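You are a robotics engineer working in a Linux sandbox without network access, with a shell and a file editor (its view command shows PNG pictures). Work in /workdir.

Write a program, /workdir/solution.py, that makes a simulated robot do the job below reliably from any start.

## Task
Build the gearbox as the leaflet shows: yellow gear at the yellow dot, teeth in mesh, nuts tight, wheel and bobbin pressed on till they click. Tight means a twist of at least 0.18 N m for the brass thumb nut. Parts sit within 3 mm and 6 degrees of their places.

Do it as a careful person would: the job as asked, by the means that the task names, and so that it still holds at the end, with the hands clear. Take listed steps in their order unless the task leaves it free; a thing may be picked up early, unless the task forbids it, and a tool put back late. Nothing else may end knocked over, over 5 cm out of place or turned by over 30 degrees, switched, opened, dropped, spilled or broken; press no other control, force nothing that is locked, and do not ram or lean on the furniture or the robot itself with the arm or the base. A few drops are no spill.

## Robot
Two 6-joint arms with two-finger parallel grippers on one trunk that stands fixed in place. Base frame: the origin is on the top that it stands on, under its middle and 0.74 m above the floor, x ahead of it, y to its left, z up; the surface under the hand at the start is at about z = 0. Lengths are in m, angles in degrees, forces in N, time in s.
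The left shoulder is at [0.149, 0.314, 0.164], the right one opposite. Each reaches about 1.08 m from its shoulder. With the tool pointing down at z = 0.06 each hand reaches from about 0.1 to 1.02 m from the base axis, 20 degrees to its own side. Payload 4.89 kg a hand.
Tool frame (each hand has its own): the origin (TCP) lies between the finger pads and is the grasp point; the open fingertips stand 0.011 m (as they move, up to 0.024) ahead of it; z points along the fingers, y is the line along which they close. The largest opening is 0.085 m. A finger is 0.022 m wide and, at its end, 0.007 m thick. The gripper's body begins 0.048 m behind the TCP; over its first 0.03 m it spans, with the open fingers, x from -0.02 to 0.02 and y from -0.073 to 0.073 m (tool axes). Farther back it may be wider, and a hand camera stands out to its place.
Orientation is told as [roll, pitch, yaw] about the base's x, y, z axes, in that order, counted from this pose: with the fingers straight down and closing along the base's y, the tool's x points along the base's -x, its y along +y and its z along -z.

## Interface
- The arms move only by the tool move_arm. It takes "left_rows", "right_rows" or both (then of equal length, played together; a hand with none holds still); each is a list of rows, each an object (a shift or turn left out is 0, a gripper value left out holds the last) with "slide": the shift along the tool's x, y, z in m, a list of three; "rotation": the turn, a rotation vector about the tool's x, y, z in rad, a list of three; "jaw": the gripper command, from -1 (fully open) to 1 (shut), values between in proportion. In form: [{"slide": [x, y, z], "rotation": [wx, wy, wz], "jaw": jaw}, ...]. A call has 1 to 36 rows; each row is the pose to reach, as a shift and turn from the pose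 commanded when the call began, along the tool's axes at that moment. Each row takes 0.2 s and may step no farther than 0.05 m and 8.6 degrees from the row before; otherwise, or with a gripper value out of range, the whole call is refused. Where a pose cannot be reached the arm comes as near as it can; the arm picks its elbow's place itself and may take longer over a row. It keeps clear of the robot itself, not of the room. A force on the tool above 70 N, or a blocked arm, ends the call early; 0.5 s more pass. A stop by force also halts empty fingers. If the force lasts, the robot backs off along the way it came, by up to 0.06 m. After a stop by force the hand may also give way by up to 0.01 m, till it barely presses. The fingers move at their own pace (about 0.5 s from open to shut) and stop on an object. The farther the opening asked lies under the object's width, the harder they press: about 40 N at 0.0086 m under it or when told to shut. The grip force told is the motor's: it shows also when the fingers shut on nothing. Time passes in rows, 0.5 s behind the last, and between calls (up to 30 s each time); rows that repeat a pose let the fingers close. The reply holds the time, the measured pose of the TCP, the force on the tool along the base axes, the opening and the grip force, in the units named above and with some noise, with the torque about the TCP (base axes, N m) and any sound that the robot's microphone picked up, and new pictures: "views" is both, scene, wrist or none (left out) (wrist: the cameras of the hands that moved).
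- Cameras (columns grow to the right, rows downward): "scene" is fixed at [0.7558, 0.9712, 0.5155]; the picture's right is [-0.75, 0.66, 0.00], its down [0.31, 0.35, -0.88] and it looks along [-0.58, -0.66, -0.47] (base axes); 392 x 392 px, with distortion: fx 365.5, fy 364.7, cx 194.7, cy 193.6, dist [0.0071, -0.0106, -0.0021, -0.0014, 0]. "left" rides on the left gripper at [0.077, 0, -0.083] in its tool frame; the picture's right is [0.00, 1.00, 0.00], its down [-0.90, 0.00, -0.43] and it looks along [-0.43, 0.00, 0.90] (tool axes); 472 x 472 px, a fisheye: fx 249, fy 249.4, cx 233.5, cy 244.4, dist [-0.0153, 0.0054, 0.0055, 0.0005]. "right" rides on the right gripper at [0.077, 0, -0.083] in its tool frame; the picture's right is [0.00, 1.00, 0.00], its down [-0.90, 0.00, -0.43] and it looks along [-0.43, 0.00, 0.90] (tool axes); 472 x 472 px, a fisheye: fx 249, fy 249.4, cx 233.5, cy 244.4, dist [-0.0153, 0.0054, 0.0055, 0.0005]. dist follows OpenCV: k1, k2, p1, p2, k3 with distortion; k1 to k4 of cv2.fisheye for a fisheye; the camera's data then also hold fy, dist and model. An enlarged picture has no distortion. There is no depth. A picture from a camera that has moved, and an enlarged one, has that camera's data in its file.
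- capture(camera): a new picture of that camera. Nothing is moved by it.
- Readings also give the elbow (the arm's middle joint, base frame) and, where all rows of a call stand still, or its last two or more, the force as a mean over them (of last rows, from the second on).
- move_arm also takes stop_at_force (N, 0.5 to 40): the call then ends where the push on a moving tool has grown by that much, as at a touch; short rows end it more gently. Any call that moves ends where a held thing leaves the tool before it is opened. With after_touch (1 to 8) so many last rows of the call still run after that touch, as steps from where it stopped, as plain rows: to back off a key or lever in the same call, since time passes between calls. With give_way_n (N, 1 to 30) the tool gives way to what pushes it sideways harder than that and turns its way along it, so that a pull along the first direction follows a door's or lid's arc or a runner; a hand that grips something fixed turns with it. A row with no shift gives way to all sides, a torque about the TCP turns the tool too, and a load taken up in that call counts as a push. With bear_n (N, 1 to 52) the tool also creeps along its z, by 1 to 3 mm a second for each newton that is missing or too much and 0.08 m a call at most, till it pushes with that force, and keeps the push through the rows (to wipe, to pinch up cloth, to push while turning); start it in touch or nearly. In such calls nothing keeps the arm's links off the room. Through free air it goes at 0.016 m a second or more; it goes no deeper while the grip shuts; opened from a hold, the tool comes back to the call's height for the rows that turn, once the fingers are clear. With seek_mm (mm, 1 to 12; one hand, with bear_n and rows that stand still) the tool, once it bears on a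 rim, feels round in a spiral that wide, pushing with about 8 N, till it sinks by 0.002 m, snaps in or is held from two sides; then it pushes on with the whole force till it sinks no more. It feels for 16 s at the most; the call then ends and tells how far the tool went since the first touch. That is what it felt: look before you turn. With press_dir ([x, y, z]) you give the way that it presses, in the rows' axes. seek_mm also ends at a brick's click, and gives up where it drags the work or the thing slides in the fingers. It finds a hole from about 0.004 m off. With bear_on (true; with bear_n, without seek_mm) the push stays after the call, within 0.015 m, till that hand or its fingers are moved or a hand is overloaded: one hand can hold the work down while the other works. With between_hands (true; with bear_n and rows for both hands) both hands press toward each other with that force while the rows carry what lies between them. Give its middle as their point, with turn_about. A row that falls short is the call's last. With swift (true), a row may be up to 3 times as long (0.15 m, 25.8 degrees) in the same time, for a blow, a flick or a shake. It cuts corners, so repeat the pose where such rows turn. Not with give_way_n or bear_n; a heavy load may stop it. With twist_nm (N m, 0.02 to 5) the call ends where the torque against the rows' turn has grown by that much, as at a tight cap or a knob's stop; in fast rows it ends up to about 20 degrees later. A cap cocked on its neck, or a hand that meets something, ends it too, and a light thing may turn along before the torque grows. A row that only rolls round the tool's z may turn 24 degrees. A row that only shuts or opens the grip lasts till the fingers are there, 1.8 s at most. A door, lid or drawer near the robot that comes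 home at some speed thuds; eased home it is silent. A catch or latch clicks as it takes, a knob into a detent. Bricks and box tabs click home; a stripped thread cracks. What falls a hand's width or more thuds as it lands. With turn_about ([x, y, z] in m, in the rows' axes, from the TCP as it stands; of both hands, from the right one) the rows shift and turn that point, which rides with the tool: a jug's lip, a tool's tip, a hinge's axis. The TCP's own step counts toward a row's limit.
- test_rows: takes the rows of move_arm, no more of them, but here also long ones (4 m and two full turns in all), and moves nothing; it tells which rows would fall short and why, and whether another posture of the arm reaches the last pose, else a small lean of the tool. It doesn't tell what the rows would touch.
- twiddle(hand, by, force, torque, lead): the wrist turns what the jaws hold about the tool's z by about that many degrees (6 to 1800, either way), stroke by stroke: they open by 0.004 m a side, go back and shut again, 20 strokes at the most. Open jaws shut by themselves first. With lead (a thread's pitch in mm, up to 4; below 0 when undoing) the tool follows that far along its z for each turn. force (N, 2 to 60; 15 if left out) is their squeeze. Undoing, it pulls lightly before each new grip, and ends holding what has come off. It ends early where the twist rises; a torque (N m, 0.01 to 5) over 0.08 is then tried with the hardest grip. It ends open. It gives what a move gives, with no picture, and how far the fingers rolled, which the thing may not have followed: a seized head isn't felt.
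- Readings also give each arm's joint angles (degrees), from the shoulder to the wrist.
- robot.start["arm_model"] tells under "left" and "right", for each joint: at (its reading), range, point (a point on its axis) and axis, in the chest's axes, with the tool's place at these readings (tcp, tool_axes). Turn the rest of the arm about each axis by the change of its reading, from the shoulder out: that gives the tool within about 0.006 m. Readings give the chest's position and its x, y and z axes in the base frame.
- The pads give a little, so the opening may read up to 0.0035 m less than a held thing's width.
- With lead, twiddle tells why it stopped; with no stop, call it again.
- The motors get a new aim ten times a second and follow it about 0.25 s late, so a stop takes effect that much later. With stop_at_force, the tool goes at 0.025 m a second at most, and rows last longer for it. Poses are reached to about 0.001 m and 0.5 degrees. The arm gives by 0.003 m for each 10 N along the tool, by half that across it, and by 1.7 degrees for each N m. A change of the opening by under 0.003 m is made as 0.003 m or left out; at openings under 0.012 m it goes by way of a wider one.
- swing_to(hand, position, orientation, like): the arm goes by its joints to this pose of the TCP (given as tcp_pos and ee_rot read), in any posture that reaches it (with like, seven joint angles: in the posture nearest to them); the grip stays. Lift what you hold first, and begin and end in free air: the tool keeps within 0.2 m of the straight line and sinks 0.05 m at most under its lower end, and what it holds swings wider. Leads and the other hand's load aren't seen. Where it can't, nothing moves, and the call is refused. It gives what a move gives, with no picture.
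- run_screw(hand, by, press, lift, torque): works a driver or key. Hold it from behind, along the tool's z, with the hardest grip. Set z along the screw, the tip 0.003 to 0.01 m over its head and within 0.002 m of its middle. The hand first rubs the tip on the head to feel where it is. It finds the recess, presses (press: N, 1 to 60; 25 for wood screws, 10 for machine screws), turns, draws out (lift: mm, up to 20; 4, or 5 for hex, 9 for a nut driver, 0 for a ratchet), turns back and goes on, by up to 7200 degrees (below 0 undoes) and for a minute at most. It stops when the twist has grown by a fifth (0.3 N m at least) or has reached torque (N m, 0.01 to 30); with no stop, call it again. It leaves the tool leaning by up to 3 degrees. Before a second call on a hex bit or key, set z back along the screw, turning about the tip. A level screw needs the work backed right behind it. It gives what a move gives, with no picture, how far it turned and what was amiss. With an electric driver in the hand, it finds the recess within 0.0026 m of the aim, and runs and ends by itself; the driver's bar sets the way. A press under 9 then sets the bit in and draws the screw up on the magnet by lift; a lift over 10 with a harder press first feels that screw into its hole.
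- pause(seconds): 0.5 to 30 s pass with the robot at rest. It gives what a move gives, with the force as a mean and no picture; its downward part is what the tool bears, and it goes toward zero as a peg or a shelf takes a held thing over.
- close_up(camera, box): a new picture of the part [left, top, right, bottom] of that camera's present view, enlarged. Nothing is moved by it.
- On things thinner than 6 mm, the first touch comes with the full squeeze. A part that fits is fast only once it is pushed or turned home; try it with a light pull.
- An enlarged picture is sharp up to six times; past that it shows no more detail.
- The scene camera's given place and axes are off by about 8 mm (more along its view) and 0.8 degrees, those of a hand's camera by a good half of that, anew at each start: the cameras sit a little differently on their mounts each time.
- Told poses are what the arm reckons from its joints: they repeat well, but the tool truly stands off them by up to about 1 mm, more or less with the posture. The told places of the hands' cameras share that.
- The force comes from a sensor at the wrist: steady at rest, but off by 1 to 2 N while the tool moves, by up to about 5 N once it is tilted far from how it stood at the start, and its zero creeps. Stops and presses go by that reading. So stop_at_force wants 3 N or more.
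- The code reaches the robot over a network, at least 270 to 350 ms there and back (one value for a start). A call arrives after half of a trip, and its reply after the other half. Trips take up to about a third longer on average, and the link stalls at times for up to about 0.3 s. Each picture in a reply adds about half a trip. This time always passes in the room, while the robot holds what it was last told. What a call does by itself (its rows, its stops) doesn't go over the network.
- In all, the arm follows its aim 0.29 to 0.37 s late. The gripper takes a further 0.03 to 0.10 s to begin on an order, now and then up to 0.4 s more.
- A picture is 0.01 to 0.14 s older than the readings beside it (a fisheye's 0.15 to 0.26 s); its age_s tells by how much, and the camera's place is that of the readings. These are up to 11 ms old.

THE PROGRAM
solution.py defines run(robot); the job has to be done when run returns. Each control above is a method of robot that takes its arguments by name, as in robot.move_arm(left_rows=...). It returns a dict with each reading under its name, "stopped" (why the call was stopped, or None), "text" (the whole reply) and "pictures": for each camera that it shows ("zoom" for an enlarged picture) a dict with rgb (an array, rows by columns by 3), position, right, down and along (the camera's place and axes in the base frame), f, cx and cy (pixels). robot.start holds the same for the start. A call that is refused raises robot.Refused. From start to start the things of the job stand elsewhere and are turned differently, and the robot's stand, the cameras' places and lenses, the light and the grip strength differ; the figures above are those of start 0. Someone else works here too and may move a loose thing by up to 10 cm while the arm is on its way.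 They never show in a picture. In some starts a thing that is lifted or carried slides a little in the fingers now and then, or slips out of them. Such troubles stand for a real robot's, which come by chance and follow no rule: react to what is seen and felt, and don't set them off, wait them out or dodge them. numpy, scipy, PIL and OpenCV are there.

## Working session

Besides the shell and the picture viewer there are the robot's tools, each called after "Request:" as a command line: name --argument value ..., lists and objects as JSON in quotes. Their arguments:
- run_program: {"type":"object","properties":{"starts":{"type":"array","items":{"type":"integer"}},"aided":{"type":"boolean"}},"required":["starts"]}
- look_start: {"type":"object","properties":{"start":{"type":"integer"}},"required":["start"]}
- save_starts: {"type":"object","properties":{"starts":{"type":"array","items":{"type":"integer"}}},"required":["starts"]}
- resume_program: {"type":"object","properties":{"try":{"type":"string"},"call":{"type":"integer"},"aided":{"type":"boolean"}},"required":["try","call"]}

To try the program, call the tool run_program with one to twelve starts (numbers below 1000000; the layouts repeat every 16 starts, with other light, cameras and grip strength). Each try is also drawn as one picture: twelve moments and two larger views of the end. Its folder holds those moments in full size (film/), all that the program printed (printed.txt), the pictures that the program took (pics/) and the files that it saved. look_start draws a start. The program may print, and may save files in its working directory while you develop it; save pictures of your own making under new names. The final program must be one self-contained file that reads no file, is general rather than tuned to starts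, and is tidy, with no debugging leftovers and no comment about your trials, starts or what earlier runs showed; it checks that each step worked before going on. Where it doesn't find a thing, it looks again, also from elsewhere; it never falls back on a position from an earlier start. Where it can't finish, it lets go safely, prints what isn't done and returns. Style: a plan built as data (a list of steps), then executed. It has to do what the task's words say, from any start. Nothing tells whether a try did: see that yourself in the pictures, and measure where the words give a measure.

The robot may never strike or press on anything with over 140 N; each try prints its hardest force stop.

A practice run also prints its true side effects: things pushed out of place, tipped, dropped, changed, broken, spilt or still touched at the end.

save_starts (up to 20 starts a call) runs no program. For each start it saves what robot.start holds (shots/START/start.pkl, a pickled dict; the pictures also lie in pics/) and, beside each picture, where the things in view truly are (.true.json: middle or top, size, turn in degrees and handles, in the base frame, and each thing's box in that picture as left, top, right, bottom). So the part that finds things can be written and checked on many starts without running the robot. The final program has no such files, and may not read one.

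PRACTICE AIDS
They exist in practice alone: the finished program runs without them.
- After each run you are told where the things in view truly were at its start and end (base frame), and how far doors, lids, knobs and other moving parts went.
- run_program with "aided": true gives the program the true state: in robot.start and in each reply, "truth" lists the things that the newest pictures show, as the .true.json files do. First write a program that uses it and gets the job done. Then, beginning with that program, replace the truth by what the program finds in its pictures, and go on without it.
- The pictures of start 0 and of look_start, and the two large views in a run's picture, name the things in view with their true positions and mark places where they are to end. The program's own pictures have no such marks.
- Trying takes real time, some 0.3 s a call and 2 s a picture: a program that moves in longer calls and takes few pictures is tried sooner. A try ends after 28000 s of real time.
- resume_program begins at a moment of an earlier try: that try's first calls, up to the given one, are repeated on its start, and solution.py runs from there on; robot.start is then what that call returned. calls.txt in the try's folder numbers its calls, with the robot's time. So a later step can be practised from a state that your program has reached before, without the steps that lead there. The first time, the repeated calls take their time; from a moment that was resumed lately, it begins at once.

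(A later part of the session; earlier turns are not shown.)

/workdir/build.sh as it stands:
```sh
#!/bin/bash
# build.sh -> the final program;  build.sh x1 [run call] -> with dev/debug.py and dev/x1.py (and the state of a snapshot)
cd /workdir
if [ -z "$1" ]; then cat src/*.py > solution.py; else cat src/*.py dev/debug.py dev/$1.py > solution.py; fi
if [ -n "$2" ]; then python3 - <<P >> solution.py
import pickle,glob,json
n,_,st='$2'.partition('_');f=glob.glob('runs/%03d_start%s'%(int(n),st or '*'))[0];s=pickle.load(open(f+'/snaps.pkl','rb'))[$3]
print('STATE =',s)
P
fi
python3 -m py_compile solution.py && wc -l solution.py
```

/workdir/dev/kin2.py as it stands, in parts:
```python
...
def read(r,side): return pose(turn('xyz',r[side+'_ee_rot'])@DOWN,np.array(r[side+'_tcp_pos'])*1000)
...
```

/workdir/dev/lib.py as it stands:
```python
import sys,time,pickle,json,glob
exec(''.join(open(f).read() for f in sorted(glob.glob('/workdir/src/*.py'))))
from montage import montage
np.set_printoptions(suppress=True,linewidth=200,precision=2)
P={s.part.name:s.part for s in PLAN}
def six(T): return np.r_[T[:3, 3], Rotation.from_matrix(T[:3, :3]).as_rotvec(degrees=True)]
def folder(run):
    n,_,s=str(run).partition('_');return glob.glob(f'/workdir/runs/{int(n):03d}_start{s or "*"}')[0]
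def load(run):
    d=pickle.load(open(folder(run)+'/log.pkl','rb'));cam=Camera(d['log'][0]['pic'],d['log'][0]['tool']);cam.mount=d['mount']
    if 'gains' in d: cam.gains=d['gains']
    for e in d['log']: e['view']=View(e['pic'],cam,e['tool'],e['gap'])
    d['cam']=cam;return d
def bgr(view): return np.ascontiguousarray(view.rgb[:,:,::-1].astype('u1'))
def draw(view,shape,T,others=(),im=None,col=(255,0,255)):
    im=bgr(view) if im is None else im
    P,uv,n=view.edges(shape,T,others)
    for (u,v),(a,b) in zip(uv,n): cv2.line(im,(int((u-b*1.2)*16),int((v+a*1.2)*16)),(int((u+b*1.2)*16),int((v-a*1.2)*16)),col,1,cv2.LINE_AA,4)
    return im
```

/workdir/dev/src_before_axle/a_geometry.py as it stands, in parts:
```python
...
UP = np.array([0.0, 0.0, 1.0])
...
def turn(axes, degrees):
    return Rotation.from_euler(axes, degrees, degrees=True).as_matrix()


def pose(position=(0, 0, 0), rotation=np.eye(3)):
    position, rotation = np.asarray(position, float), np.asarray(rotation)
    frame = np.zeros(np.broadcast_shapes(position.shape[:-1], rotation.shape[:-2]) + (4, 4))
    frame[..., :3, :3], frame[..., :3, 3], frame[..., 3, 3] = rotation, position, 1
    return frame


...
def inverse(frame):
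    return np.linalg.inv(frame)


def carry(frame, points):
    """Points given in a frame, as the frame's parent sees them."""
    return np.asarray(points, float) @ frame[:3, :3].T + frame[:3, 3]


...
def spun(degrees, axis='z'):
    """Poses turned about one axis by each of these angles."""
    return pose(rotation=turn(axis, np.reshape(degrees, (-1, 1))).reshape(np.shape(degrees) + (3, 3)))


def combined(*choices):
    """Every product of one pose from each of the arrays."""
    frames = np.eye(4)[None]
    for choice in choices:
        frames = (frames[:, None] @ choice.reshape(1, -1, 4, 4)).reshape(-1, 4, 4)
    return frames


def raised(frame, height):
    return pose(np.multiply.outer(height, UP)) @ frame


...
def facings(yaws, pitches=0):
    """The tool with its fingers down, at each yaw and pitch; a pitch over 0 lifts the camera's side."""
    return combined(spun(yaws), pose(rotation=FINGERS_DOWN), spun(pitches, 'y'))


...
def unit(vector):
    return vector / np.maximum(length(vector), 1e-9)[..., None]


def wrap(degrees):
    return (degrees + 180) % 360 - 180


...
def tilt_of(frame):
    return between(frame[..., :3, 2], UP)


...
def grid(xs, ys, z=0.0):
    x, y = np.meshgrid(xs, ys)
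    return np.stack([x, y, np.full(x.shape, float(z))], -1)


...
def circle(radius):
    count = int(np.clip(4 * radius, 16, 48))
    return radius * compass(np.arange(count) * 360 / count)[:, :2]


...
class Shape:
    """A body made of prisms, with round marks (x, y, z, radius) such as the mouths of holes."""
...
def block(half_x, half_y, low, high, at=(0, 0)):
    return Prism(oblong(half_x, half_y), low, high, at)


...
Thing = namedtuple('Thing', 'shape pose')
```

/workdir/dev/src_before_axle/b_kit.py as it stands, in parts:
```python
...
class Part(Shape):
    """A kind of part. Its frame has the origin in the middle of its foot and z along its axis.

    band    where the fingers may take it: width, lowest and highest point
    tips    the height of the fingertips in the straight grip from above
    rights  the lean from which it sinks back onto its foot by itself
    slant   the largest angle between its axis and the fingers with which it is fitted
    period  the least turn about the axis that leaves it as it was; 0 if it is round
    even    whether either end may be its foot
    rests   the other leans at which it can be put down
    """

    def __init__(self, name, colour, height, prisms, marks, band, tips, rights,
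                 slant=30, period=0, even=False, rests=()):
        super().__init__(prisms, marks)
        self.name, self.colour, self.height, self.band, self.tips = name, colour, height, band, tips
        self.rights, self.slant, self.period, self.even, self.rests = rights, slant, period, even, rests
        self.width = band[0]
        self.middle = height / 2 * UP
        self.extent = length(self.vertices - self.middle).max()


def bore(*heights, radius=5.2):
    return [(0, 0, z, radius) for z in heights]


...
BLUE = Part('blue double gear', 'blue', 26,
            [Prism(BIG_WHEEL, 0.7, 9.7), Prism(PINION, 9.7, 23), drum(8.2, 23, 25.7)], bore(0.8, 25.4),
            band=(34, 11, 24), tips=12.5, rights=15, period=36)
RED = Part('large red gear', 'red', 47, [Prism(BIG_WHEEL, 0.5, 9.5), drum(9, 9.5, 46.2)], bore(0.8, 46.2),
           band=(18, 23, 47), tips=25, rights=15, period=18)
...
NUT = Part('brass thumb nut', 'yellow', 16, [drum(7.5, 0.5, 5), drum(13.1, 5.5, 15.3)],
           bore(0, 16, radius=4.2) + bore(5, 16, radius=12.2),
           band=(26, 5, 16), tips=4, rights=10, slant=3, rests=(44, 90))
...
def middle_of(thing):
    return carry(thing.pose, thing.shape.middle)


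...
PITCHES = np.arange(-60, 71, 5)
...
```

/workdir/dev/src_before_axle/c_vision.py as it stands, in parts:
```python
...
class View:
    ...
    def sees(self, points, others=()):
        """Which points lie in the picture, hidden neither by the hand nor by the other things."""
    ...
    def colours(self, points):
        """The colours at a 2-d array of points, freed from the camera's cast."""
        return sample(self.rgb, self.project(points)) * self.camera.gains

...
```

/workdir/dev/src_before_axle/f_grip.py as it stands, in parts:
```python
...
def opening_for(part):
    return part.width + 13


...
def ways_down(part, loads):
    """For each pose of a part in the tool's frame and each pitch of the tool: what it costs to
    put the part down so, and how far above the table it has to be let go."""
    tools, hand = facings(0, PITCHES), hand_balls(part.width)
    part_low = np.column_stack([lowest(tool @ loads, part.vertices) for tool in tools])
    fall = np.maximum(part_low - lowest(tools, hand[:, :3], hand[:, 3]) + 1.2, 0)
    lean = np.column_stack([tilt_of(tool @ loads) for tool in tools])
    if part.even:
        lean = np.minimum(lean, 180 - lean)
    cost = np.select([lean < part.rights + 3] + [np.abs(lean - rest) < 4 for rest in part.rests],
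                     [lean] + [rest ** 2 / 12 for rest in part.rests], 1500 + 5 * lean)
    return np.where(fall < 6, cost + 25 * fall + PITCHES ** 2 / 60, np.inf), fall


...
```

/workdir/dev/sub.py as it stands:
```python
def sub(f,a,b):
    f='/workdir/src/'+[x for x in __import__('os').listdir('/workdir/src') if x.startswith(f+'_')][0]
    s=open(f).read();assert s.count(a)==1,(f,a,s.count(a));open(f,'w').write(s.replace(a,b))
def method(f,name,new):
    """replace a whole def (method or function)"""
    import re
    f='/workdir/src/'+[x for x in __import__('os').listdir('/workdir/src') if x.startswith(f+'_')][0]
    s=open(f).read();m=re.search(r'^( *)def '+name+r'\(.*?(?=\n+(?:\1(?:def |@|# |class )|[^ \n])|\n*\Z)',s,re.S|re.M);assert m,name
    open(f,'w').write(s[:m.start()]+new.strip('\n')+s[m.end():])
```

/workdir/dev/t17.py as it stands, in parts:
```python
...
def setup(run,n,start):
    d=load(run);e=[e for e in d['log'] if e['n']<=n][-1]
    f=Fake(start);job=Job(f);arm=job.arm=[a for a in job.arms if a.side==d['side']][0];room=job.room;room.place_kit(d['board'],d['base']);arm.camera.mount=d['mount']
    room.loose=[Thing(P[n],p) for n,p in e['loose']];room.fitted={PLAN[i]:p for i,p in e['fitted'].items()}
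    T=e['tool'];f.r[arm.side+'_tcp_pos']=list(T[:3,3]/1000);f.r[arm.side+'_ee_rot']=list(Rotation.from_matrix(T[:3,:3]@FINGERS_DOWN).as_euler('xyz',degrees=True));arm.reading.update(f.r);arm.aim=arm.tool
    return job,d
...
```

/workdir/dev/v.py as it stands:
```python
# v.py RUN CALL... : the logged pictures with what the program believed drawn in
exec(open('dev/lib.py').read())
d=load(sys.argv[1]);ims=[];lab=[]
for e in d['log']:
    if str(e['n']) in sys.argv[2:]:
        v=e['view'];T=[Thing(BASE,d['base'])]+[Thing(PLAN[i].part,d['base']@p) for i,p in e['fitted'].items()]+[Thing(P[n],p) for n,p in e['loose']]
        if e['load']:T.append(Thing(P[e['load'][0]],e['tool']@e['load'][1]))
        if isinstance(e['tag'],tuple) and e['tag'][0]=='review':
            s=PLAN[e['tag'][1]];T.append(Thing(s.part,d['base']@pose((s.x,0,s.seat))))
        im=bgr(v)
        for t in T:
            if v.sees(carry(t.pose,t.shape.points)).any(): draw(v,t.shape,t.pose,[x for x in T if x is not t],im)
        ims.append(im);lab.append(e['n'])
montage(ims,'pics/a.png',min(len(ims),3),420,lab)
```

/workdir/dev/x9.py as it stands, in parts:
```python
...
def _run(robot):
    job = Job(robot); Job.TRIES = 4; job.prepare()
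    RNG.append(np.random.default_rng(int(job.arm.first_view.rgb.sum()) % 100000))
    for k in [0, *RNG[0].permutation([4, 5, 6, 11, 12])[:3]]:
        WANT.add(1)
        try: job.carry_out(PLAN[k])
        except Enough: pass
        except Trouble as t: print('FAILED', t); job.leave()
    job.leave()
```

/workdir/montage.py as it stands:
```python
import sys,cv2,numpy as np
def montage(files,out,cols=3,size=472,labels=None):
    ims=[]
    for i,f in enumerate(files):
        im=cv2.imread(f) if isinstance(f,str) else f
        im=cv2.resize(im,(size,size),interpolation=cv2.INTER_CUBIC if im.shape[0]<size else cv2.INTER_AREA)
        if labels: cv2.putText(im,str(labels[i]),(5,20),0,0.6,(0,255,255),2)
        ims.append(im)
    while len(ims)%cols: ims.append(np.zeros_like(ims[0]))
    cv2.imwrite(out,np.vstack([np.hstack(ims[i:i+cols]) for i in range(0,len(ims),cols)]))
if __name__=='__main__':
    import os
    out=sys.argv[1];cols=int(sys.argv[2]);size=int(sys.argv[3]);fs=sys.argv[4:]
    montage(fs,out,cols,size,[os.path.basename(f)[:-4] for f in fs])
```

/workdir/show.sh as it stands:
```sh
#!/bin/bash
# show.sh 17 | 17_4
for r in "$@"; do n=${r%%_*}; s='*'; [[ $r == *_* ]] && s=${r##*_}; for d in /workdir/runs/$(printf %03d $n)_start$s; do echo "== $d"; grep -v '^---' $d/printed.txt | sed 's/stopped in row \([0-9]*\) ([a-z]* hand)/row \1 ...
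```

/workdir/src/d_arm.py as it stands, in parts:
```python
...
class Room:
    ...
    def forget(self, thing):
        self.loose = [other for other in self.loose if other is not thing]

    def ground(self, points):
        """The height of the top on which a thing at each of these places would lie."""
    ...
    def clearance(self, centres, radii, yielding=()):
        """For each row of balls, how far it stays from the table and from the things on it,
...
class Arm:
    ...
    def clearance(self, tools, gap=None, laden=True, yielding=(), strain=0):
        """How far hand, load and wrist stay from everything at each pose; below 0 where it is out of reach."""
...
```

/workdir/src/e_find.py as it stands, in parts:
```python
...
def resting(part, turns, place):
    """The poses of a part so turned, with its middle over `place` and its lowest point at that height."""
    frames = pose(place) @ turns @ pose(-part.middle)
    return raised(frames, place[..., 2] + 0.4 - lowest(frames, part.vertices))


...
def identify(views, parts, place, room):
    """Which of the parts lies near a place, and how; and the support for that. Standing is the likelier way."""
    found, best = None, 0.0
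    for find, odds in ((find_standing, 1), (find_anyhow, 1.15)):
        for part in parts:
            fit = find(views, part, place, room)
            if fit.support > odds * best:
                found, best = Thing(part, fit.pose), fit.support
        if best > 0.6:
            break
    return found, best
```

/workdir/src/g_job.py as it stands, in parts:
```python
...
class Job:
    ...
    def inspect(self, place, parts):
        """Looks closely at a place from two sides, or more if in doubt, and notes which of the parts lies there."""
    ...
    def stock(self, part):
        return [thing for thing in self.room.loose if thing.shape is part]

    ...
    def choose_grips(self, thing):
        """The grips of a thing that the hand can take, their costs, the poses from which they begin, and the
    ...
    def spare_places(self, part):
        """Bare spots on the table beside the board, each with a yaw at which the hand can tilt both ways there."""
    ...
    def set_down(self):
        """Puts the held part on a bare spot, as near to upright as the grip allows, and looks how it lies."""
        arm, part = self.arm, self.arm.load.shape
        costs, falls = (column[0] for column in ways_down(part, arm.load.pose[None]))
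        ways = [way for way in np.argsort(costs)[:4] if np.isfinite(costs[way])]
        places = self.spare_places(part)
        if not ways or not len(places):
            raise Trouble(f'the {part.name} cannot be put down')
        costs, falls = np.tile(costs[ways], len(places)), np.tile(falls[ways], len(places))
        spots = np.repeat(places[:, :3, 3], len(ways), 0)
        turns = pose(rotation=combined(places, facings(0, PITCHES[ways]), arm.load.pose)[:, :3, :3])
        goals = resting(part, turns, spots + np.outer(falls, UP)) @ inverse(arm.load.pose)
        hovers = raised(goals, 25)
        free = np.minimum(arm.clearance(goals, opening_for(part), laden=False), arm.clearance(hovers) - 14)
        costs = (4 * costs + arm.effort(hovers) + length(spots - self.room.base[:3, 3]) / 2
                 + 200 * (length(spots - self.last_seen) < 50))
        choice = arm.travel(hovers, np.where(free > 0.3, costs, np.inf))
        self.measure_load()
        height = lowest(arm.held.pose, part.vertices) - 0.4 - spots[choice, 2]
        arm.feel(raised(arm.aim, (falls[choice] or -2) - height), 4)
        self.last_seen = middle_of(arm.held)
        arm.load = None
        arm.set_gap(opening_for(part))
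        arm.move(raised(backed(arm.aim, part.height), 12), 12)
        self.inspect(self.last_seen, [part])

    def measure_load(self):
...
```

```bash
cd /workdir && rm -rf dev/src_before_axle && cp -r src dev/src_030 && python3 - <<'E'
exec(open('/workdir/dev/sub.py').read())
sub('b','''    rests   the other leans at which it can be put down
    """
''','''    rests   the other leans at which it can be put down
    kind    the part of the plan that it is, if this is only another way of handling that
    """
''')
sub('b','''                 slant=30, period=0, even=False, rests=()):''','''                 slant=30, period=0, even=False, rests=(), kind=None):''')
sub('b','''        self.width = band[0]
''','''        self.kind, self.width = kind or self, band[0]
''')
sub('b','''RED = Part(''','''UPTURNED_BLUE = Part(BLUE.name, 'blue', 26, BLUE.prisms, bore(0.8, 25.4),
                     band=(64, 0.7, 9.7), tips=1, rights=64, period=18, rests=(180,), kind=BLUE)
RED = Part(''')
sub('e','''                found, best = Thing(part, fit.pose), fit.support
''','''                upturned = part is BLUE and tilt_of(fit.pose) > 110
                found, best = Thing(UPTURNED_BLUE if upturned else part, fit.pose), fit.support
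''')
sub('g','''if thing.shape is part]''','''if thing.shape.kind is part]''')
sub('g','''        self.inspect(self.last_seen, [part])
''','''        self.inspect(self.last_seen, [part.kind])
''')
sub('f','1500 + 5 * lean','3000 + 5 * lean')
E
./build.sh x0; cat > dev/t43.py <<'E'
exec(open('dev/t17.py').read().rsplit('if __name__',1)[0])
def trial(job,T):
    job.room.loose=[t for t in job.room.loose if t.shape.kind is not BLUE];th=Thing(UPTURNED_BLUE,T);job.room.loose.append(th)
    t=time.time();c=job.choose_grips(th)
    if not c: print('none');return
    g,costs,h,gap=c;i=costs.argmin();L=inverse(g[i]);cs,fl=ways_down(th.shape,L[None]);w=cs[0].argmin()
    lean=tilt_of(facings(0,PITCHES[w])[0]@L)
    job.room.forget(th);arm=job.arm;arm.load=Thing(th.shape,L);part=th.shape
    places=job.spare_places(part)
    turns = pose(rotation=combined(places, facings(0, PITCHES[[w]]), L)[:, :3, :3])
    goals = resting(part, turns, places[:,:3,3] + fl[0,w]*UP) @ inverse(L)
    free = np.minimum(arm.clearance(goals, opening_for(part), laden=False), arm.clearance(raised(goals,25),64) - 14);arm.load=None
    print(np.round(middle_of(th)),'n',np.isfinite(costs).sum(),'cost',round(costs[i]),'gap',gap,'tool',round(180-tilt_of(h[i])),'wheel in tool',carry(L,5.2*UP),'down',PITCHES[w],'lean',round(lean),'fall',fl[0,w].round(1),'places',len(places),(free>0.3).sum(),round(time.time()-t,1))
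for run,n,st in (('30_109',234,13),('30_101',130,8)):
    job,d=setup(run,n,st);rng=np.random.default_rng(1)
    spots=[carry(job.room.board,(x,y,0)) for x,y in ((165,10),(170,60),(200,-60),(240,60),(150,80),(200,150),(340,0),(200,-160))]+[p[:3,3] for p in job.spare_places(BLUE)[::90]][:4]
    for p in spots:
        p=np.r_[p[:2],job.room.ground(p)]
        trial(job,resting(BLUE,spun(rng.uniform(0,360))@spun(180,'y'),p))
E
python3 dev/t43.py
```

```text
1845 solution.py
[198. 148.  27.] n 743 cost 435 gap 77 tool 50 wheel in tool [ 6.   -0.   12.78] down 65 lean 65 fall 0.0 places 219 165 3.1
[229. 109.  27.] n 768 cost 611 gap 77 tool 45 wheel in tool [ 6.   -0.   14.78] down 70 lean 65 fall 2.7 places 219 154 3.1
[123. 173.  27.] n 532 cost 625 gap 77 tool 45 wheel in tool [ 6.    0.   14.78] down 70 lean 65 fall 2.7 places 219 154 2.6
[180.  60.  27.] n 459 cost 443 gap 77 tool 60 wheel in tool [ 3.    0.   14.78] down -55 lean 65 fall 0.0 places 219 151 3.1
[258. 109.  27.] n 411 cost 591 gap 77 tool 45 wheel in tool [ 6.   -0.   14.78] down 70 lean 65 fall 2.7 places 219 154 3.0
none
none
[ 53. 244.  13.] n 135 cost 479 gap 77 tool 45 wheel in tool [-6.    0.   12.78] down 70 lean 65 fall 0.0 places 219 158 1.6
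[449. 752.  13.] n 1752 cost 474 gap 77 tool 50 wheel in tool [ 6.   -0.   12.78] down 65 lean 65 fall 0.0 places 219 165 3.4
[-89. 159.  13.] n 928 cost 469 gap 77 tool 45 wheel in tool [-6.   -0.   12.78] down 70 lean 65 fall 0.0 places 219 158 2.9
[562. 583.  13.] n 1366 cost 470 gap 77 tool 60 wheel in tool [ 6.   -0.   12.78] down -55 lean 65 fall 0.0 places 219 152 3.6
[ 417. -368.   27.] n 835 cost 427 gap 77 tool 45 wheel in tool [-6.   -0.   12.78] down 70 lean 65 fall 0.0 places 228 163 2.8
[ 456. -336.   27.] n 745 cost 444 gap 77 tool 45 wheel in tool [-0.   -0.   12.78] down 70 lean 65 fall 0.0 places 228 160 2.9
[ 392. -442.   27.] n 847 cost 420 gap 77 tool 45 wheel in tool [-6.    0.   12.78] down 70 lean 65 fall 0.0 places 228 163 2.7
[ 505. -386.   27.] n 353 cost 550 gap 77 tool 45 wheel in tool [ 6.    0.   14.78] down 70 lean 65 fall 2.7 places 228 156 3.0
[ 456. -308.   27.] n 383 cost 456 gap 77 tool 45 wheel in tool [ 3.    0.   14.78] down 70 lean 65 fall 0.0 places 228 157 2.9
none
[ 533. -499.   13.] n 602 cost 445 gap 77 tool 45 wheel in tool [-6.   -0.   12.78] down 70 lean 65 fall 0.0 places 228 163 2.9
[ 321. -513.   13.] n 830 cost 429 gap 77 tool 45 wheel in tool [-6.   -0.   12.78] down 70 lean 65 fall 0.0 places 228 163 2.4
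[-188. -116.   13.] n 1150 cost 489 gap 77 tool 60 wheel in tool [ 6.    0.   12.78] down -55 lean 65 fall 0.0 places 228 160 2.8
[ 434. -683.   13.] n 1547 cost 437 gap 77 tool 50 wheel in tool [ 6.   -0.   12.78] down 65 lean 65 fall 0.0 places 228 167 3.3
[ 547. -570.   13.] n 1449 cost 439 gap 77 tool 45 wheel in tool [-6.   -0.   12.78] down 70 lean 65 fall 0.0 places 228 163 3.4
```

```bash
cd /workdir && sed -i 's/band=(64, 0.7, 9.7)/band=(64, -3, 13)/' src/b_kit.py && ./build.sh x0 && python3 dev/t43.py | head -9; grep -n "^20[01] \|^21[45] \|^308 " runs/030_start109/calls.txt; ./build.sh x8 30_109 173
```

```text
1845 solution.py
[198. 148.  27.] n 563 cost 398 gap 77 tool 50 wheel in tool [ 3.15 -0.   12.91] down 65 lean 65 fall 0.0 places 219 165 3.1
[229. 109.  27.] n 595 cost 544 gap 77 tool 45 wheel in tool [ 3.14  0.   17.93] down 70 lean 65 fall 0.0 places 219 155 3.1
[123. 173.  27.] n 368 cost 578 gap 77 tool 45 wheel in tool [ 3.14 -0.   17.93] down 70 lean 65 fall 0.0 places 219 155 2.7
[180.  60.  27.] n 350 cost 412 gap 77 tool 60 wheel in tool [ 2.83  0.   14.88] down -55 lean 65 fall 0.0 places 219 151 3.1
[258. 109.  27.] n 318 cost 559 gap 77 tool 45 wheel in tool [ 6.14 -0.   14.93] down 70 lean 65 fall 2.8 places 219 154 3.0
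none
none
[ 53. 244.  13.] n 166 cost 436 gap 77 tool 45 wheel in tool [-2.86 -0.   10.93] down 70 lean 65 fall 0.0 places 219 157 1.8
[449. 752.  13.] n 1731 cost 433 gap 77 tool 45 wheel in tool [-2.86  0.   10.93] down 70 lean 65 fall 0.0 places 219 157 3.5
200:200 551.5 s move_arm
201:201 551.9 s close_up
214:214 599.2 s move_arm
215:215 599.5 s close_up
308:308 922.8 s close_up
1850 solution.py
```

Request:
resume_program --try "030_start109" --call 201

```text
start 109: the program ran to its end; ended at 797 s after 83 calls; force stops 0; side effects: none; picture: runs/031_start109/film.png
truly, at the start (base frame, m): steel axle middle [0.552, 0.417, 0.048], turned -135.0 degrees; steel axle middle [0.52, 0.385, 0.048], turned -135.0 degrees; steel axle middle [0.488, 0.354, 0.048], turned -135.0 degrees; small yellow gear middle [0.428, 0.4, 0.044], turned -135.0 degrees; blue double gear middle [0.259, 0.082, 0.027], turned -119.0 degrees; white spacer middle [0.1, 0.247, 0.009], turned -136.0 degrees; white spacer middle [0.423, 0.595, 0.006], turned -6.0 degrees; large red gear middle [0.112, 0.098, 0.038], turned -135.0 degrees; teal bridge bar middle [0.357, 0.223, 0.03], turned -135.0 degrees; brass thumb nut middle [0.382, 0.462, 0.022], turned -108.0 degrees; brass thumb nut middle [0.038, 0.212, 0.008], turned 39.0 degrees; black hand wheel middle [0.488, 0.46, 0.023], turned -135.0 degrees; green bobbin middle [0.166, 0.025, 0.029], turned -135.0 degrees; gearbox leaflet middle [0.528, 0.127, 0.133], turned -134.0 degrees; gearbox base middle [0.283, 0.297, 0.052], turned -135.0 degrees; gearbox kit board middle [0.308, 0.272, 0.015], turned -135.0 degrees
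truly, at the end (base frame, m): steel axle middle [0.256, 0.27, 0.048], turned -148.0 degrees; steel axle middle [0.32, 0.334, 0.048], turned -75.0 degrees; steel axle middle [0.288, 0.302, 0.048], turned -135.0 degrees; small yellow gear middle [0.428, 0.4, 0.044], turned -135.0 degrees; blue double gear middle [0.288, 0.302, 0.043], turned -171.0 degrees; white spacer middle [0.256, 0.27, 0.036], turned 44.0 degrees; white spacer middle [0.423, 0.595, 0.006], turned -6.0 degrees; large red gear middle [0.112, 0.098, 0.038], turned -135.0 degrees; teal bridge bar middle [0.358, 0.223, 0.03], turned -135.0 degrees; brass thumb nut middle [0.444, 0.474, 0.022], turned -108.0 degrees; brass thumb nut middle [0.038, 0.212, 0.008], turned 39.0 degrees; black hand wheel middle [0.488, 0.46, 0.023], turned -135.0 degrees; green bobbin middle [0.166, 0.025, 0.029], turned -135.0 degrees; gearbox base middle [0.283, 0.297, 0.052], turned -135.0 degrees; gearbox kit board middle [0.308, 0.272, 0.015], turned -135.0 degrees
-----------------------------------------------------------------------------------------------------------------------------------------------------------------------------------------------------------------------------------------------------------------------------------------------------------------------------------------------------------------------------------------------------------------------------------------------------------------------------------------------------------------------------------------------------------------------------------------------------------------------------------------------------------------------------------------------------------------------------------------------------------------------------------------------------------------------------------------------------------------------------------------------------------------------------------------------------------------------------------------------------------------------------------------------------------------------------------------------------------------------------------------------------------------------------------------------------------------------------------------------------------------------------------------------------------------------------------------------------------------------------------------------------------------------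----------------------------------------------------------------------------------------------------------------------------------------------------------------------------------------------------------------------------------------------------------------------------------------------------------------------------------------------------------------------------------------------------------------------------------------------------------------------------------------------------------------------------------------------------------------------------------------------------------------------------------------------------------------------------------------------------------------------------------------------------------------------------------------------------------------------------------------------------------------------------------------------------------------------------------------------------------------------------------------------------------------------------------------------------------------------------------------------------------------------------------------------------------------------------
```

```bash
cd /workdir && ./show.sh 31_109 | cut -c1-190 | head -40; sed -n 186,203p runs/030_start109/printed.txt >/dev/null; ls runs/031_start109/film
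```

```text
== /workdir/runs/031_start109
blue gear on the middle axle (snap 175, t 552)
blue gear on the middle axle: the blue double gear is no longer where it was seen
 [185] base moved [ 0.5 0. -0.1] [0.54, 0.54]
 [189] inspect [259. 82.] blue double gear -> [0.07, 0.24]
 [193] inspect [259. 82.] blue double gear -> [0.09, 0.13]
 [193] overview (20, 90)
 [207] inspect [264. 119.] blue double gear -> blue double gear [264.4 122.2 26.9] tilt 172 [0.41, 0.72]
 [214] picked blue double gear slant 120 tool 52 middle [-1.2 0.1 17.6] gap 64.4
 [214] set down
 [217] in hand: tool 55 lean 64 shift [ 0.5 -0.4 0. ] turn [ 0.2 -0.4 -0.5] [0.67, 0.67, 0.68]
 [224] inspect [365. 667.] blue double gear -> [0.09, 0.17]
 [224] overview (20, 90)
 [240] inspect [373. 624.] blue double gear -> blue double gear [372.4 625.3 13.1] tilt 0 [0.62]
 [247] picked blue double gear slant 0 tool 0 middle [ 0.1 -0. 22.6] gap 33.6
 [249] in hand: tool 0 lean 1 shift [-0.1 -0.1 -0.2] turn [ 0. -0.7 -0.3] [0.61, 0.62, 0.62]
 [251] lowered [-0.1 0. 0.6]
 [254] sight [0.4 0. 0.9] spin 0 support 0.65
Stopped: enough
Not done: red gear in mesh on the far axle, yellow gear in mesh at the yellow dot, spacer on the blue gear, bridge bar on the posts, nut tight at the yellow dot, far nut tight, bobbin clicke
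00_0s.png
01_31s.png
02_56s.png
03_96s.png
04_134s.png
05_189s.png
06_260s.png
07_325s.png
08_403s.png
09_523s.png
10_679s.png
11_797s.png
```

```bash
cd /workdir && sed -i 's/band=(64, -3, 13)/band=(64, 0.7, 9.7)/' src/b_kit.py && ./build.sh x8 30_109 173 && sed -i 's/^Job.TRIES = 4/Job.TRIES = 6/' solution.py
```

```text
1850 solution.py
```

Request:
resume_program --try "030_start109" --call 308

```text
start 109: the program ran to its end; ended at 1712 s after 210 calls; force stops 0; side effects: none; picture: runs/032_start109/film.png
truly, at the start (base frame, m): steel axle middle [0.552, 0.417, 0.048], turned -135.0 degrees; steel axle middle [0.52, 0.385, 0.048], turned -135.0 degrees; steel axle middle [0.488, 0.354, 0.048], turned -135.0 degrees; small yellow gear middle [0.428, 0.4, 0.044], turned -135.0 degrees; blue double gear middle [0.259, 0.082, 0.027], turned -119.0 degrees; white spacer middle [0.1, 0.247, 0.009], turned -136.0 degrees; white spacer middle [0.423, 0.595, 0.006], turned -6.0 degrees; large red gear middle [0.112, 0.098, 0.038], turned -135.0 degrees; teal bridge bar middle [0.357, 0.223, 0.03], turned -135.0 degrees; brass thumb nut middle [0.382, 0.462, 0.022], turned -108.0 degrees; brass thumb nut middle [0.038, 0.212, 0.008], turned 39.0 degrees; black hand wheel middle [0.488, 0.46, 0.023], turned -135.0 degrees; green bobbin middle [0.166, 0.025, 0.029], turned -135.0 degrees; gearbox leaflet middle [0.528, 0.127, 0.133], turned -134.0 degrees; gearbox base middle [0.283, 0.297, 0.052], turned -135.0 degrees; gearbox kit board middle [0.308, 0.272, 0.015], turned -135.0 degrees
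truly, at the end (base frame, m): steel axle middle [0.256, 0.27, 0.048], turned -148.0 degrees; steel axle middle [0.32, 0.334, 0.048], turned -75.0 degrees; steel axle middle [0.288, 0.302, 0.048], turned -135.0 degrees; small yellow gear middle [0.428, 0.4, 0.044], turned -135.0 degrees; blue double gear middle [0.252, 0.035, 0.013], turned 99.0 degrees; white spacer middle [0.256, 0.27, 0.036], turned 44.0 degrees; white spacer middle [0.423, 0.595, 0.006], turned -6.0 degrees; large red gear middle [0.112, 0.098, 0.038], turned -135.0 degrees; teal bridge bar middle [0.358, 0.223, 0.03], turned -135.0 degrees; brass thumb nut middle [0.444, 0.474, 0.022], turned -108.0 degrees; brass thumb nut middle [0.038, 0.212, 0.008], turned 39.0 degrees; black hand wheel middle [0.488, 0.46, 0.023], turned -135.0 degrees; green bobbin middle [0.166, 0.025, 0.029], turned -135.0 degrees; gearbox base middle [0.283, 0.297, 0.052], turned -135.0 degrees; gearbox kit board middle [0.308, 0.272, 0.015], turned -135.0 degrees
-------------------------------------------------------------------------------------------------------------------------------------------------------------------------------------------------------------------------------------------------------------------------------------------------------------------------------------------------------------------------------------------------------------------------------------------------------------------------------------------------------------------------------------------------------------------------------------------------------------------------------------------------------------------------------------------------------------------------------------------------------------------------------------------------------------------------------------------------------------------------------------------------------------------------------------------------------------------------------------------------------------------------------------------------------------------------------------------------------------------------------------------------------------------------------------------------------------------------------------------------------------------------------------------------------------------------------------------------------------------------------------------------------------------------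--------------------------------------------------------------------------------------------------------------------------------------------------------------------------------------------------------------------------------------------------------------------------------------------------------------------------------------------------------------------------------------------------------------------------------------------------------------------------------------------------------------------------------------------------------------------------------------------------------------------------------------------------------------------------------------------------------------------------------------------------------------------------------------------------------------------------------------------------------------------------------------------------------------------------------------------------------------------------------------------------------------------------------------------------------------------------------------------------------------------------------------------------------------------------
```

```bash
cd /workdir && ./show.sh 32_109 | cut -c1-150 | head -70
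```

```text
== /workdir/runs/032_start109
blue gear on the middle axle (snap 175, t 923)
blue gear on the middle axle: the blue double gear is no longer where it was seen
 [185] base moved [ 0.5 0.1 -0.1] [0.51, 0.51]
 [189] inspect [259. 82.] blue double gear -> [0.07, 0.03]
 [193] inspect [259. 82.] blue double gear -> [0.07, 0.03]
 [193] overview (20, 90)
 [207] inspect [240. 44.] blue double gear -> [0.3, 0.24]
 [211] inspect [270. 67.] blue double gear -> [0.0, 0.28]
 [211] overview (-120, 0)
 [225] inspect [240. 47.] blue double gear -> [0.14, 0.16]
 [229] inspect [221. 20.] blue double gear -> [0.13, 0.25]
 [233] inspect [266. 68.] blue double gear -> [0.0, 0.02]
 [233] overview (-40, 180)
 [247] inspect [239. 45.] blue double gear -> [0.21, 0.27]
 [251] inspect [219. 17.] blue double gear -> [0.13, 0.19]
 [255] inspect [264. 67.] blue double gear -> [0.0, 0.04]
blue gear on the middle axle: no blue double gear is to be seen
 [263] base moved [ 0.2 -0.1 0. ] [0.51, 0.51]
 [267] inspect [259. 82.] blue double gear -> [0.08, 0.02]
 [271] inspect [275. 89.] blue double gear -> [0.01, 0.03]
 [271] overview (20, 90)
 [285] inspect [240. 45.] blue double gear -> [0.31, 0.28]
 [289] inspect [218. 15.] blue double gear -> [0.12, 0.15]
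 [289] overview (-120, 0)
 [306] inspect [241. 47.] blue double gear -> [0.15, 0.17]
 [310] inspect [220. 21.] blue double gear -> [0.11, 0.0]
 [310] overview (-40, 180)
 [324] inspect [239. 46.] blue double gear -> [0.29, 0.19]
 [328] inspect [219. 17.] blue double gear -> [0.12, 0.36]
blue gear on the middle axle: no blue double gear is to be seen
 [336] base moved [-0.2 -0.1 -0.1] [0.52, 0.52]
 [340] inspect [259. 82.] blue double gear -> [0.07, 0.02]
 [344] inspect [190. 4.] blue double gear -> [0.0, 0.0]
 [344] overview (20, 90)
 [358] inspect [241. 45.] blue double gear -> blue double gear [251.9 35.2 12.3] tilt 180 [0.63]
 [358] drag out blue double gear [251.9 35.2 12.3]
blue gear on the middle axle: the blue double gear lies where the hand cannot take it
 [365] base moved [0.1 0.2 0. ] [0.51, 0.51]
 [369] inspect [252. 35.] blue double gear -> blue double gear [251.9 35.2 12.9] tilt 180 [0.61]
 [369] drag out blue double gear [251.9 35.2 12.9]
blue gear on the middle axle: the blue double gear lies where the hand cannot take it
 [376] base moved [-0.1 -0.2 -0.1] [0.5, 0.5]
 [380] inspect [252. 35.] blue double gear -> blue double gear [252. 35.2 12.4] tilt 180 [0.62]
 [380] drag out blue double gear [252. 35.2 12.4]
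blue gear on the middle axle: the blue double gear lies where the hand cannot take it
Stopped: gave up after 6 tries
Not done: blue gear on the middle axle, red gear in mesh on the far axle, yellow gear in mesh at the yellow dot, spacer on the blue gear, bridge bar o
```

```bash
cd /workdir && rm -f pics/a.png && python3 dev/v.py 32_109 205 207 367
```

```text
(no output)
```

View /workdir/pics/a.png

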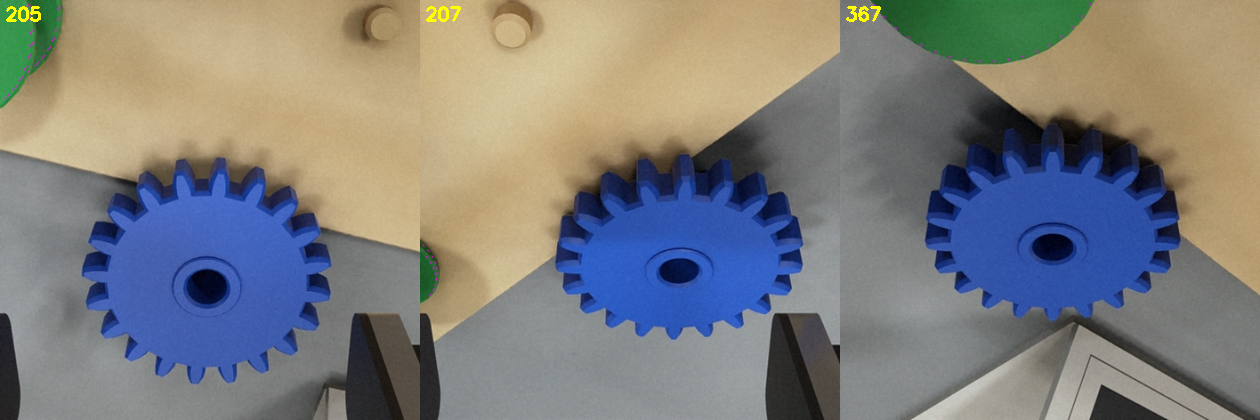

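```bash
cd /workdir && cat > dev/t44.py <<'E'
exec(open('dev/lib.py').read())
import os
for n in sorted(int(x) for x in os.listdir('shots')):
    if n>15: continue
    T={}
    for f in glob.glob(f'shots/{n}/pics/*.true.json'):
        j=json.load(open(f));j=j if isinstance(j,list) else j.get('things',j)
        for t in j: T[t['name']]=t
    if n==0: print(T['gearbox leaflet'])
    ref=T.get('teal bridge bar');L=T.get('gearbox leaflet')
    if not L: continue
    k=[k for k in ref if 'turn' in k][0]
    B=pose(1000*np.array(ref['middle'])*[1,1,0],turn('z',ref[k]))@pose((0,-70,0))
    print(n,carry(inverse(B),1000*np.array(L['middle'])).round(),wrap(L[k]-ref[k]),L['size'])
E
python3 dev/t44.py; python3 - <<'E'
exec(open('/workdir/dev/lib.py').read())
d=load('32_109');es=[e for e in d['log'] if e['tag']=='overview'][:5]
montage([bgr(e['view']) for e in es[1:4]],'/workdir/pics/a.png',3,420,[e['n'] for e in es[1:4]])
E
```

```text
{'name': 'gearbox leaflet', 'centre': [0.514, 0.121, 0.133], 'size': [0.42, 0.193, 0.265], 'yaw': -139.0, 'tilt': 0, 'foot_top_z': [0.0, 0.265], 'box': [-43, 116, 151, 411]}Traceback (most recent call last):
  File "/workdir/dev/t44.py", line 12, in <module>
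    k=[k for k in ref if 'turn' in k][0]
      ~~~~~~~~~~~~~~~~~~~~~~~~~~~~~~~^^^
IndexError: list index out of range
```

View /workdir/pics/a.png

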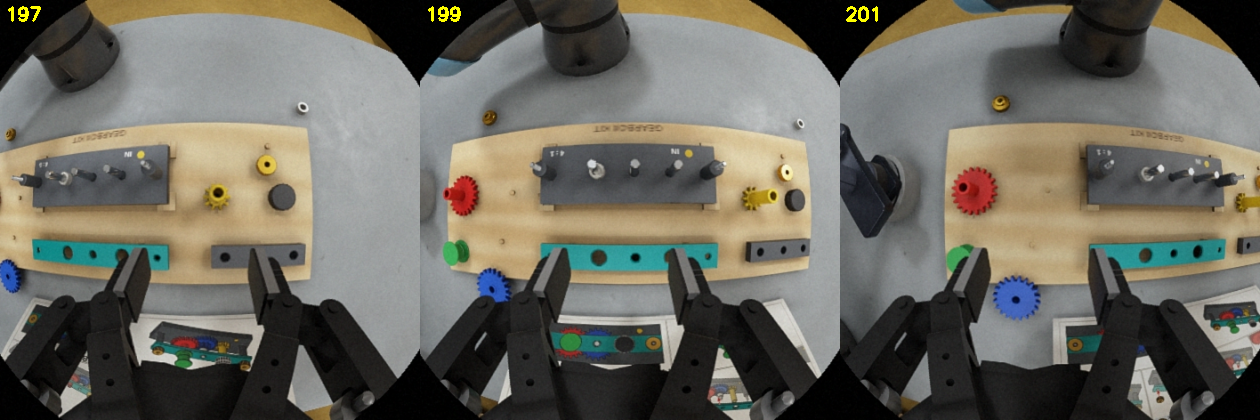

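```bash
cd /workdir && cat > dev/t44.py <<'E'
exec(open('dev/lib.py').read())
import os
def truth(n):
    T={}
    for f in glob.glob(f'shots/{n%16}/pics/*.true.json'):
        j=json.load(open(f));j=j if isinstance(j,list) else j.get('things',j)
        for t in j: T[t['name']]=t
    L=T['gearbox leaflet'];return pose(1000*np.array(L['centre'])*[1,1,0],turn('z',L['yaw'])),L['size']
if __name__=='__main__':
  for n in range(16):
    B=pose((308,272,0),turn('z',-135)) if n in (0,1,9,13) else pose((293.5,-258,0),turn('z',-45))
    try:L,s=truth(n);print(n,six(inverse(B)@L)[[0,1,5]].round(),s,end='; ')
    except Exception as e:print(n,'-',end='; ')
  ims=[]
  for run in ('30_109','30_106'):
    d=load(run);L,_=truth(int(run.split('_')[1]))
    F=L@pose((0,-96.5,0),turn('x',-27));S=Shape([block(210,1.5,0,297,(0,1.5))])
    es=[e for e in d['log'] if e['tag']=='overview'][:5]
    ims+=[draw(es[k]['view'],S,F) for k in (0,2,4)]
  montage(ims,'pics/a.png',3,440,list(range(6)))
E
rm -f pics/a.png; python3 dev/t44.py
```

```text
0 [-39. 252.  -4.] [0.42, 0.193, 0.265]; 1 [ 40. 261.   1.] [0.42, 0.193, 0.265]; 2 [-13. 263.   4.] [0.42, 0.193, 0.265]; 3 [ 72. 270.   2.] [0.42, 0.193, 0.265]; 4 [ 17. 257.  -1.] [0.42, 0.193, 0.265]; 5 [-63. 266.  -2.] [0.42, 0.193, 0.265]; 6 [-23. 246.   2.] [0.42, 0.193, 0.265]; 7 [-112.  254.    9.] [0.42, 0.193, 0.265]; 8 [-40. 234.  -1.] [0.42, 0.193, 0.265]; 9 -; 10 [120. 271. -10.] [0.42, 0.193, 0.265]; 11 [ -9. 271.   3.] [0.42, 0.193, 0.265]; 12 [ 20. 268.   2.] [0.42, 0.193, 0.265]; 13 [-53. 258.   1.] [0.42, 0.193, 0.265]; 14 [-62. 272.   0.] [0.42, 0.193, 0.265]; 15 [ 20. 263.   1.] [0.42, 0.193, 0.265]; 
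```

View /workdir/pics/a.png

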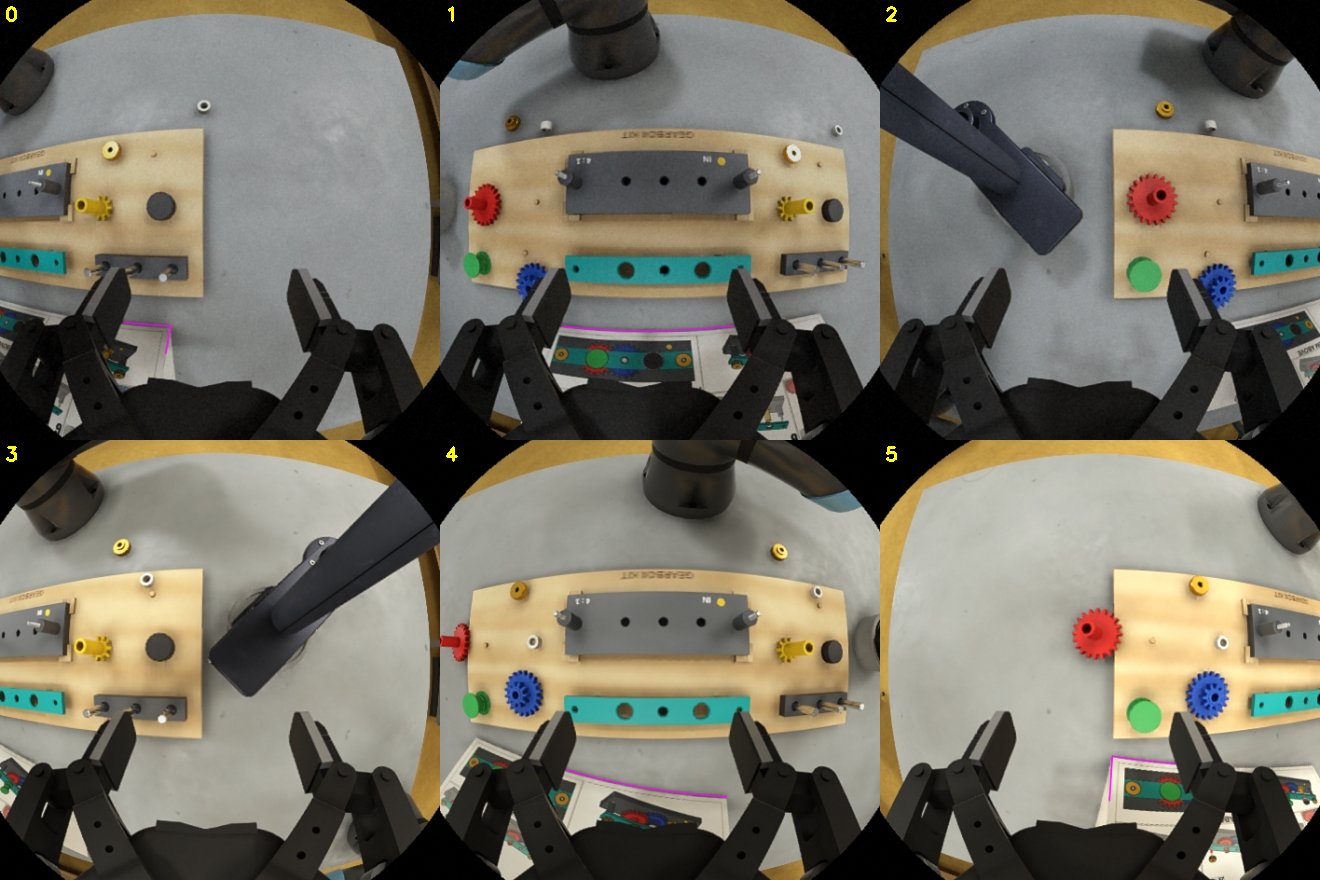

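```bash
cd /workdir && cat > dev/t45.py <<'E'
exec(open('dev/t17.py').read().rsplit('if __name__',1)[0])
ims=[]
for run,n,st in (('30_109',100,13),('30_106',100,8)):
    job,d=setup(run,n,st);V=[e['view'] for e in d['log'] if e['tag']=='overview'][:10]
    pts=grid(np.arange(-600,1100,4),np.arange(-1100,1100,4),0)
    W=np.array([v.sees(pts.reshape(-1,3)).reshape(pts.shape[:2])*unit(v.eye-pts)[...,2] for v in V]);C=np.array([v.colours(pts) for v in V])
    im=np.take_along_axis(C,W.argmax(0)[None,...,None],0)[0]*(W.max(0)>0)[...,None];im=np.ascontiguousarray(np.clip(im,0,255).astype('u1')[:,:,::-1])
    for p in job.spare_places(NUT)[:,:2,3]: cv2.circle(im,(int((p[0]+600)/4),int((p[1]+1100)/4)),2,(255,0,255),-1)
    ims.append(im[::-1])
cv2.imwrite('pics/a.png',np.hstack(ims))
E
./build.sh x0 >/dev/null; rm -f pics/a.png; python3 dev/t45.py
```

```text
(no output)
```

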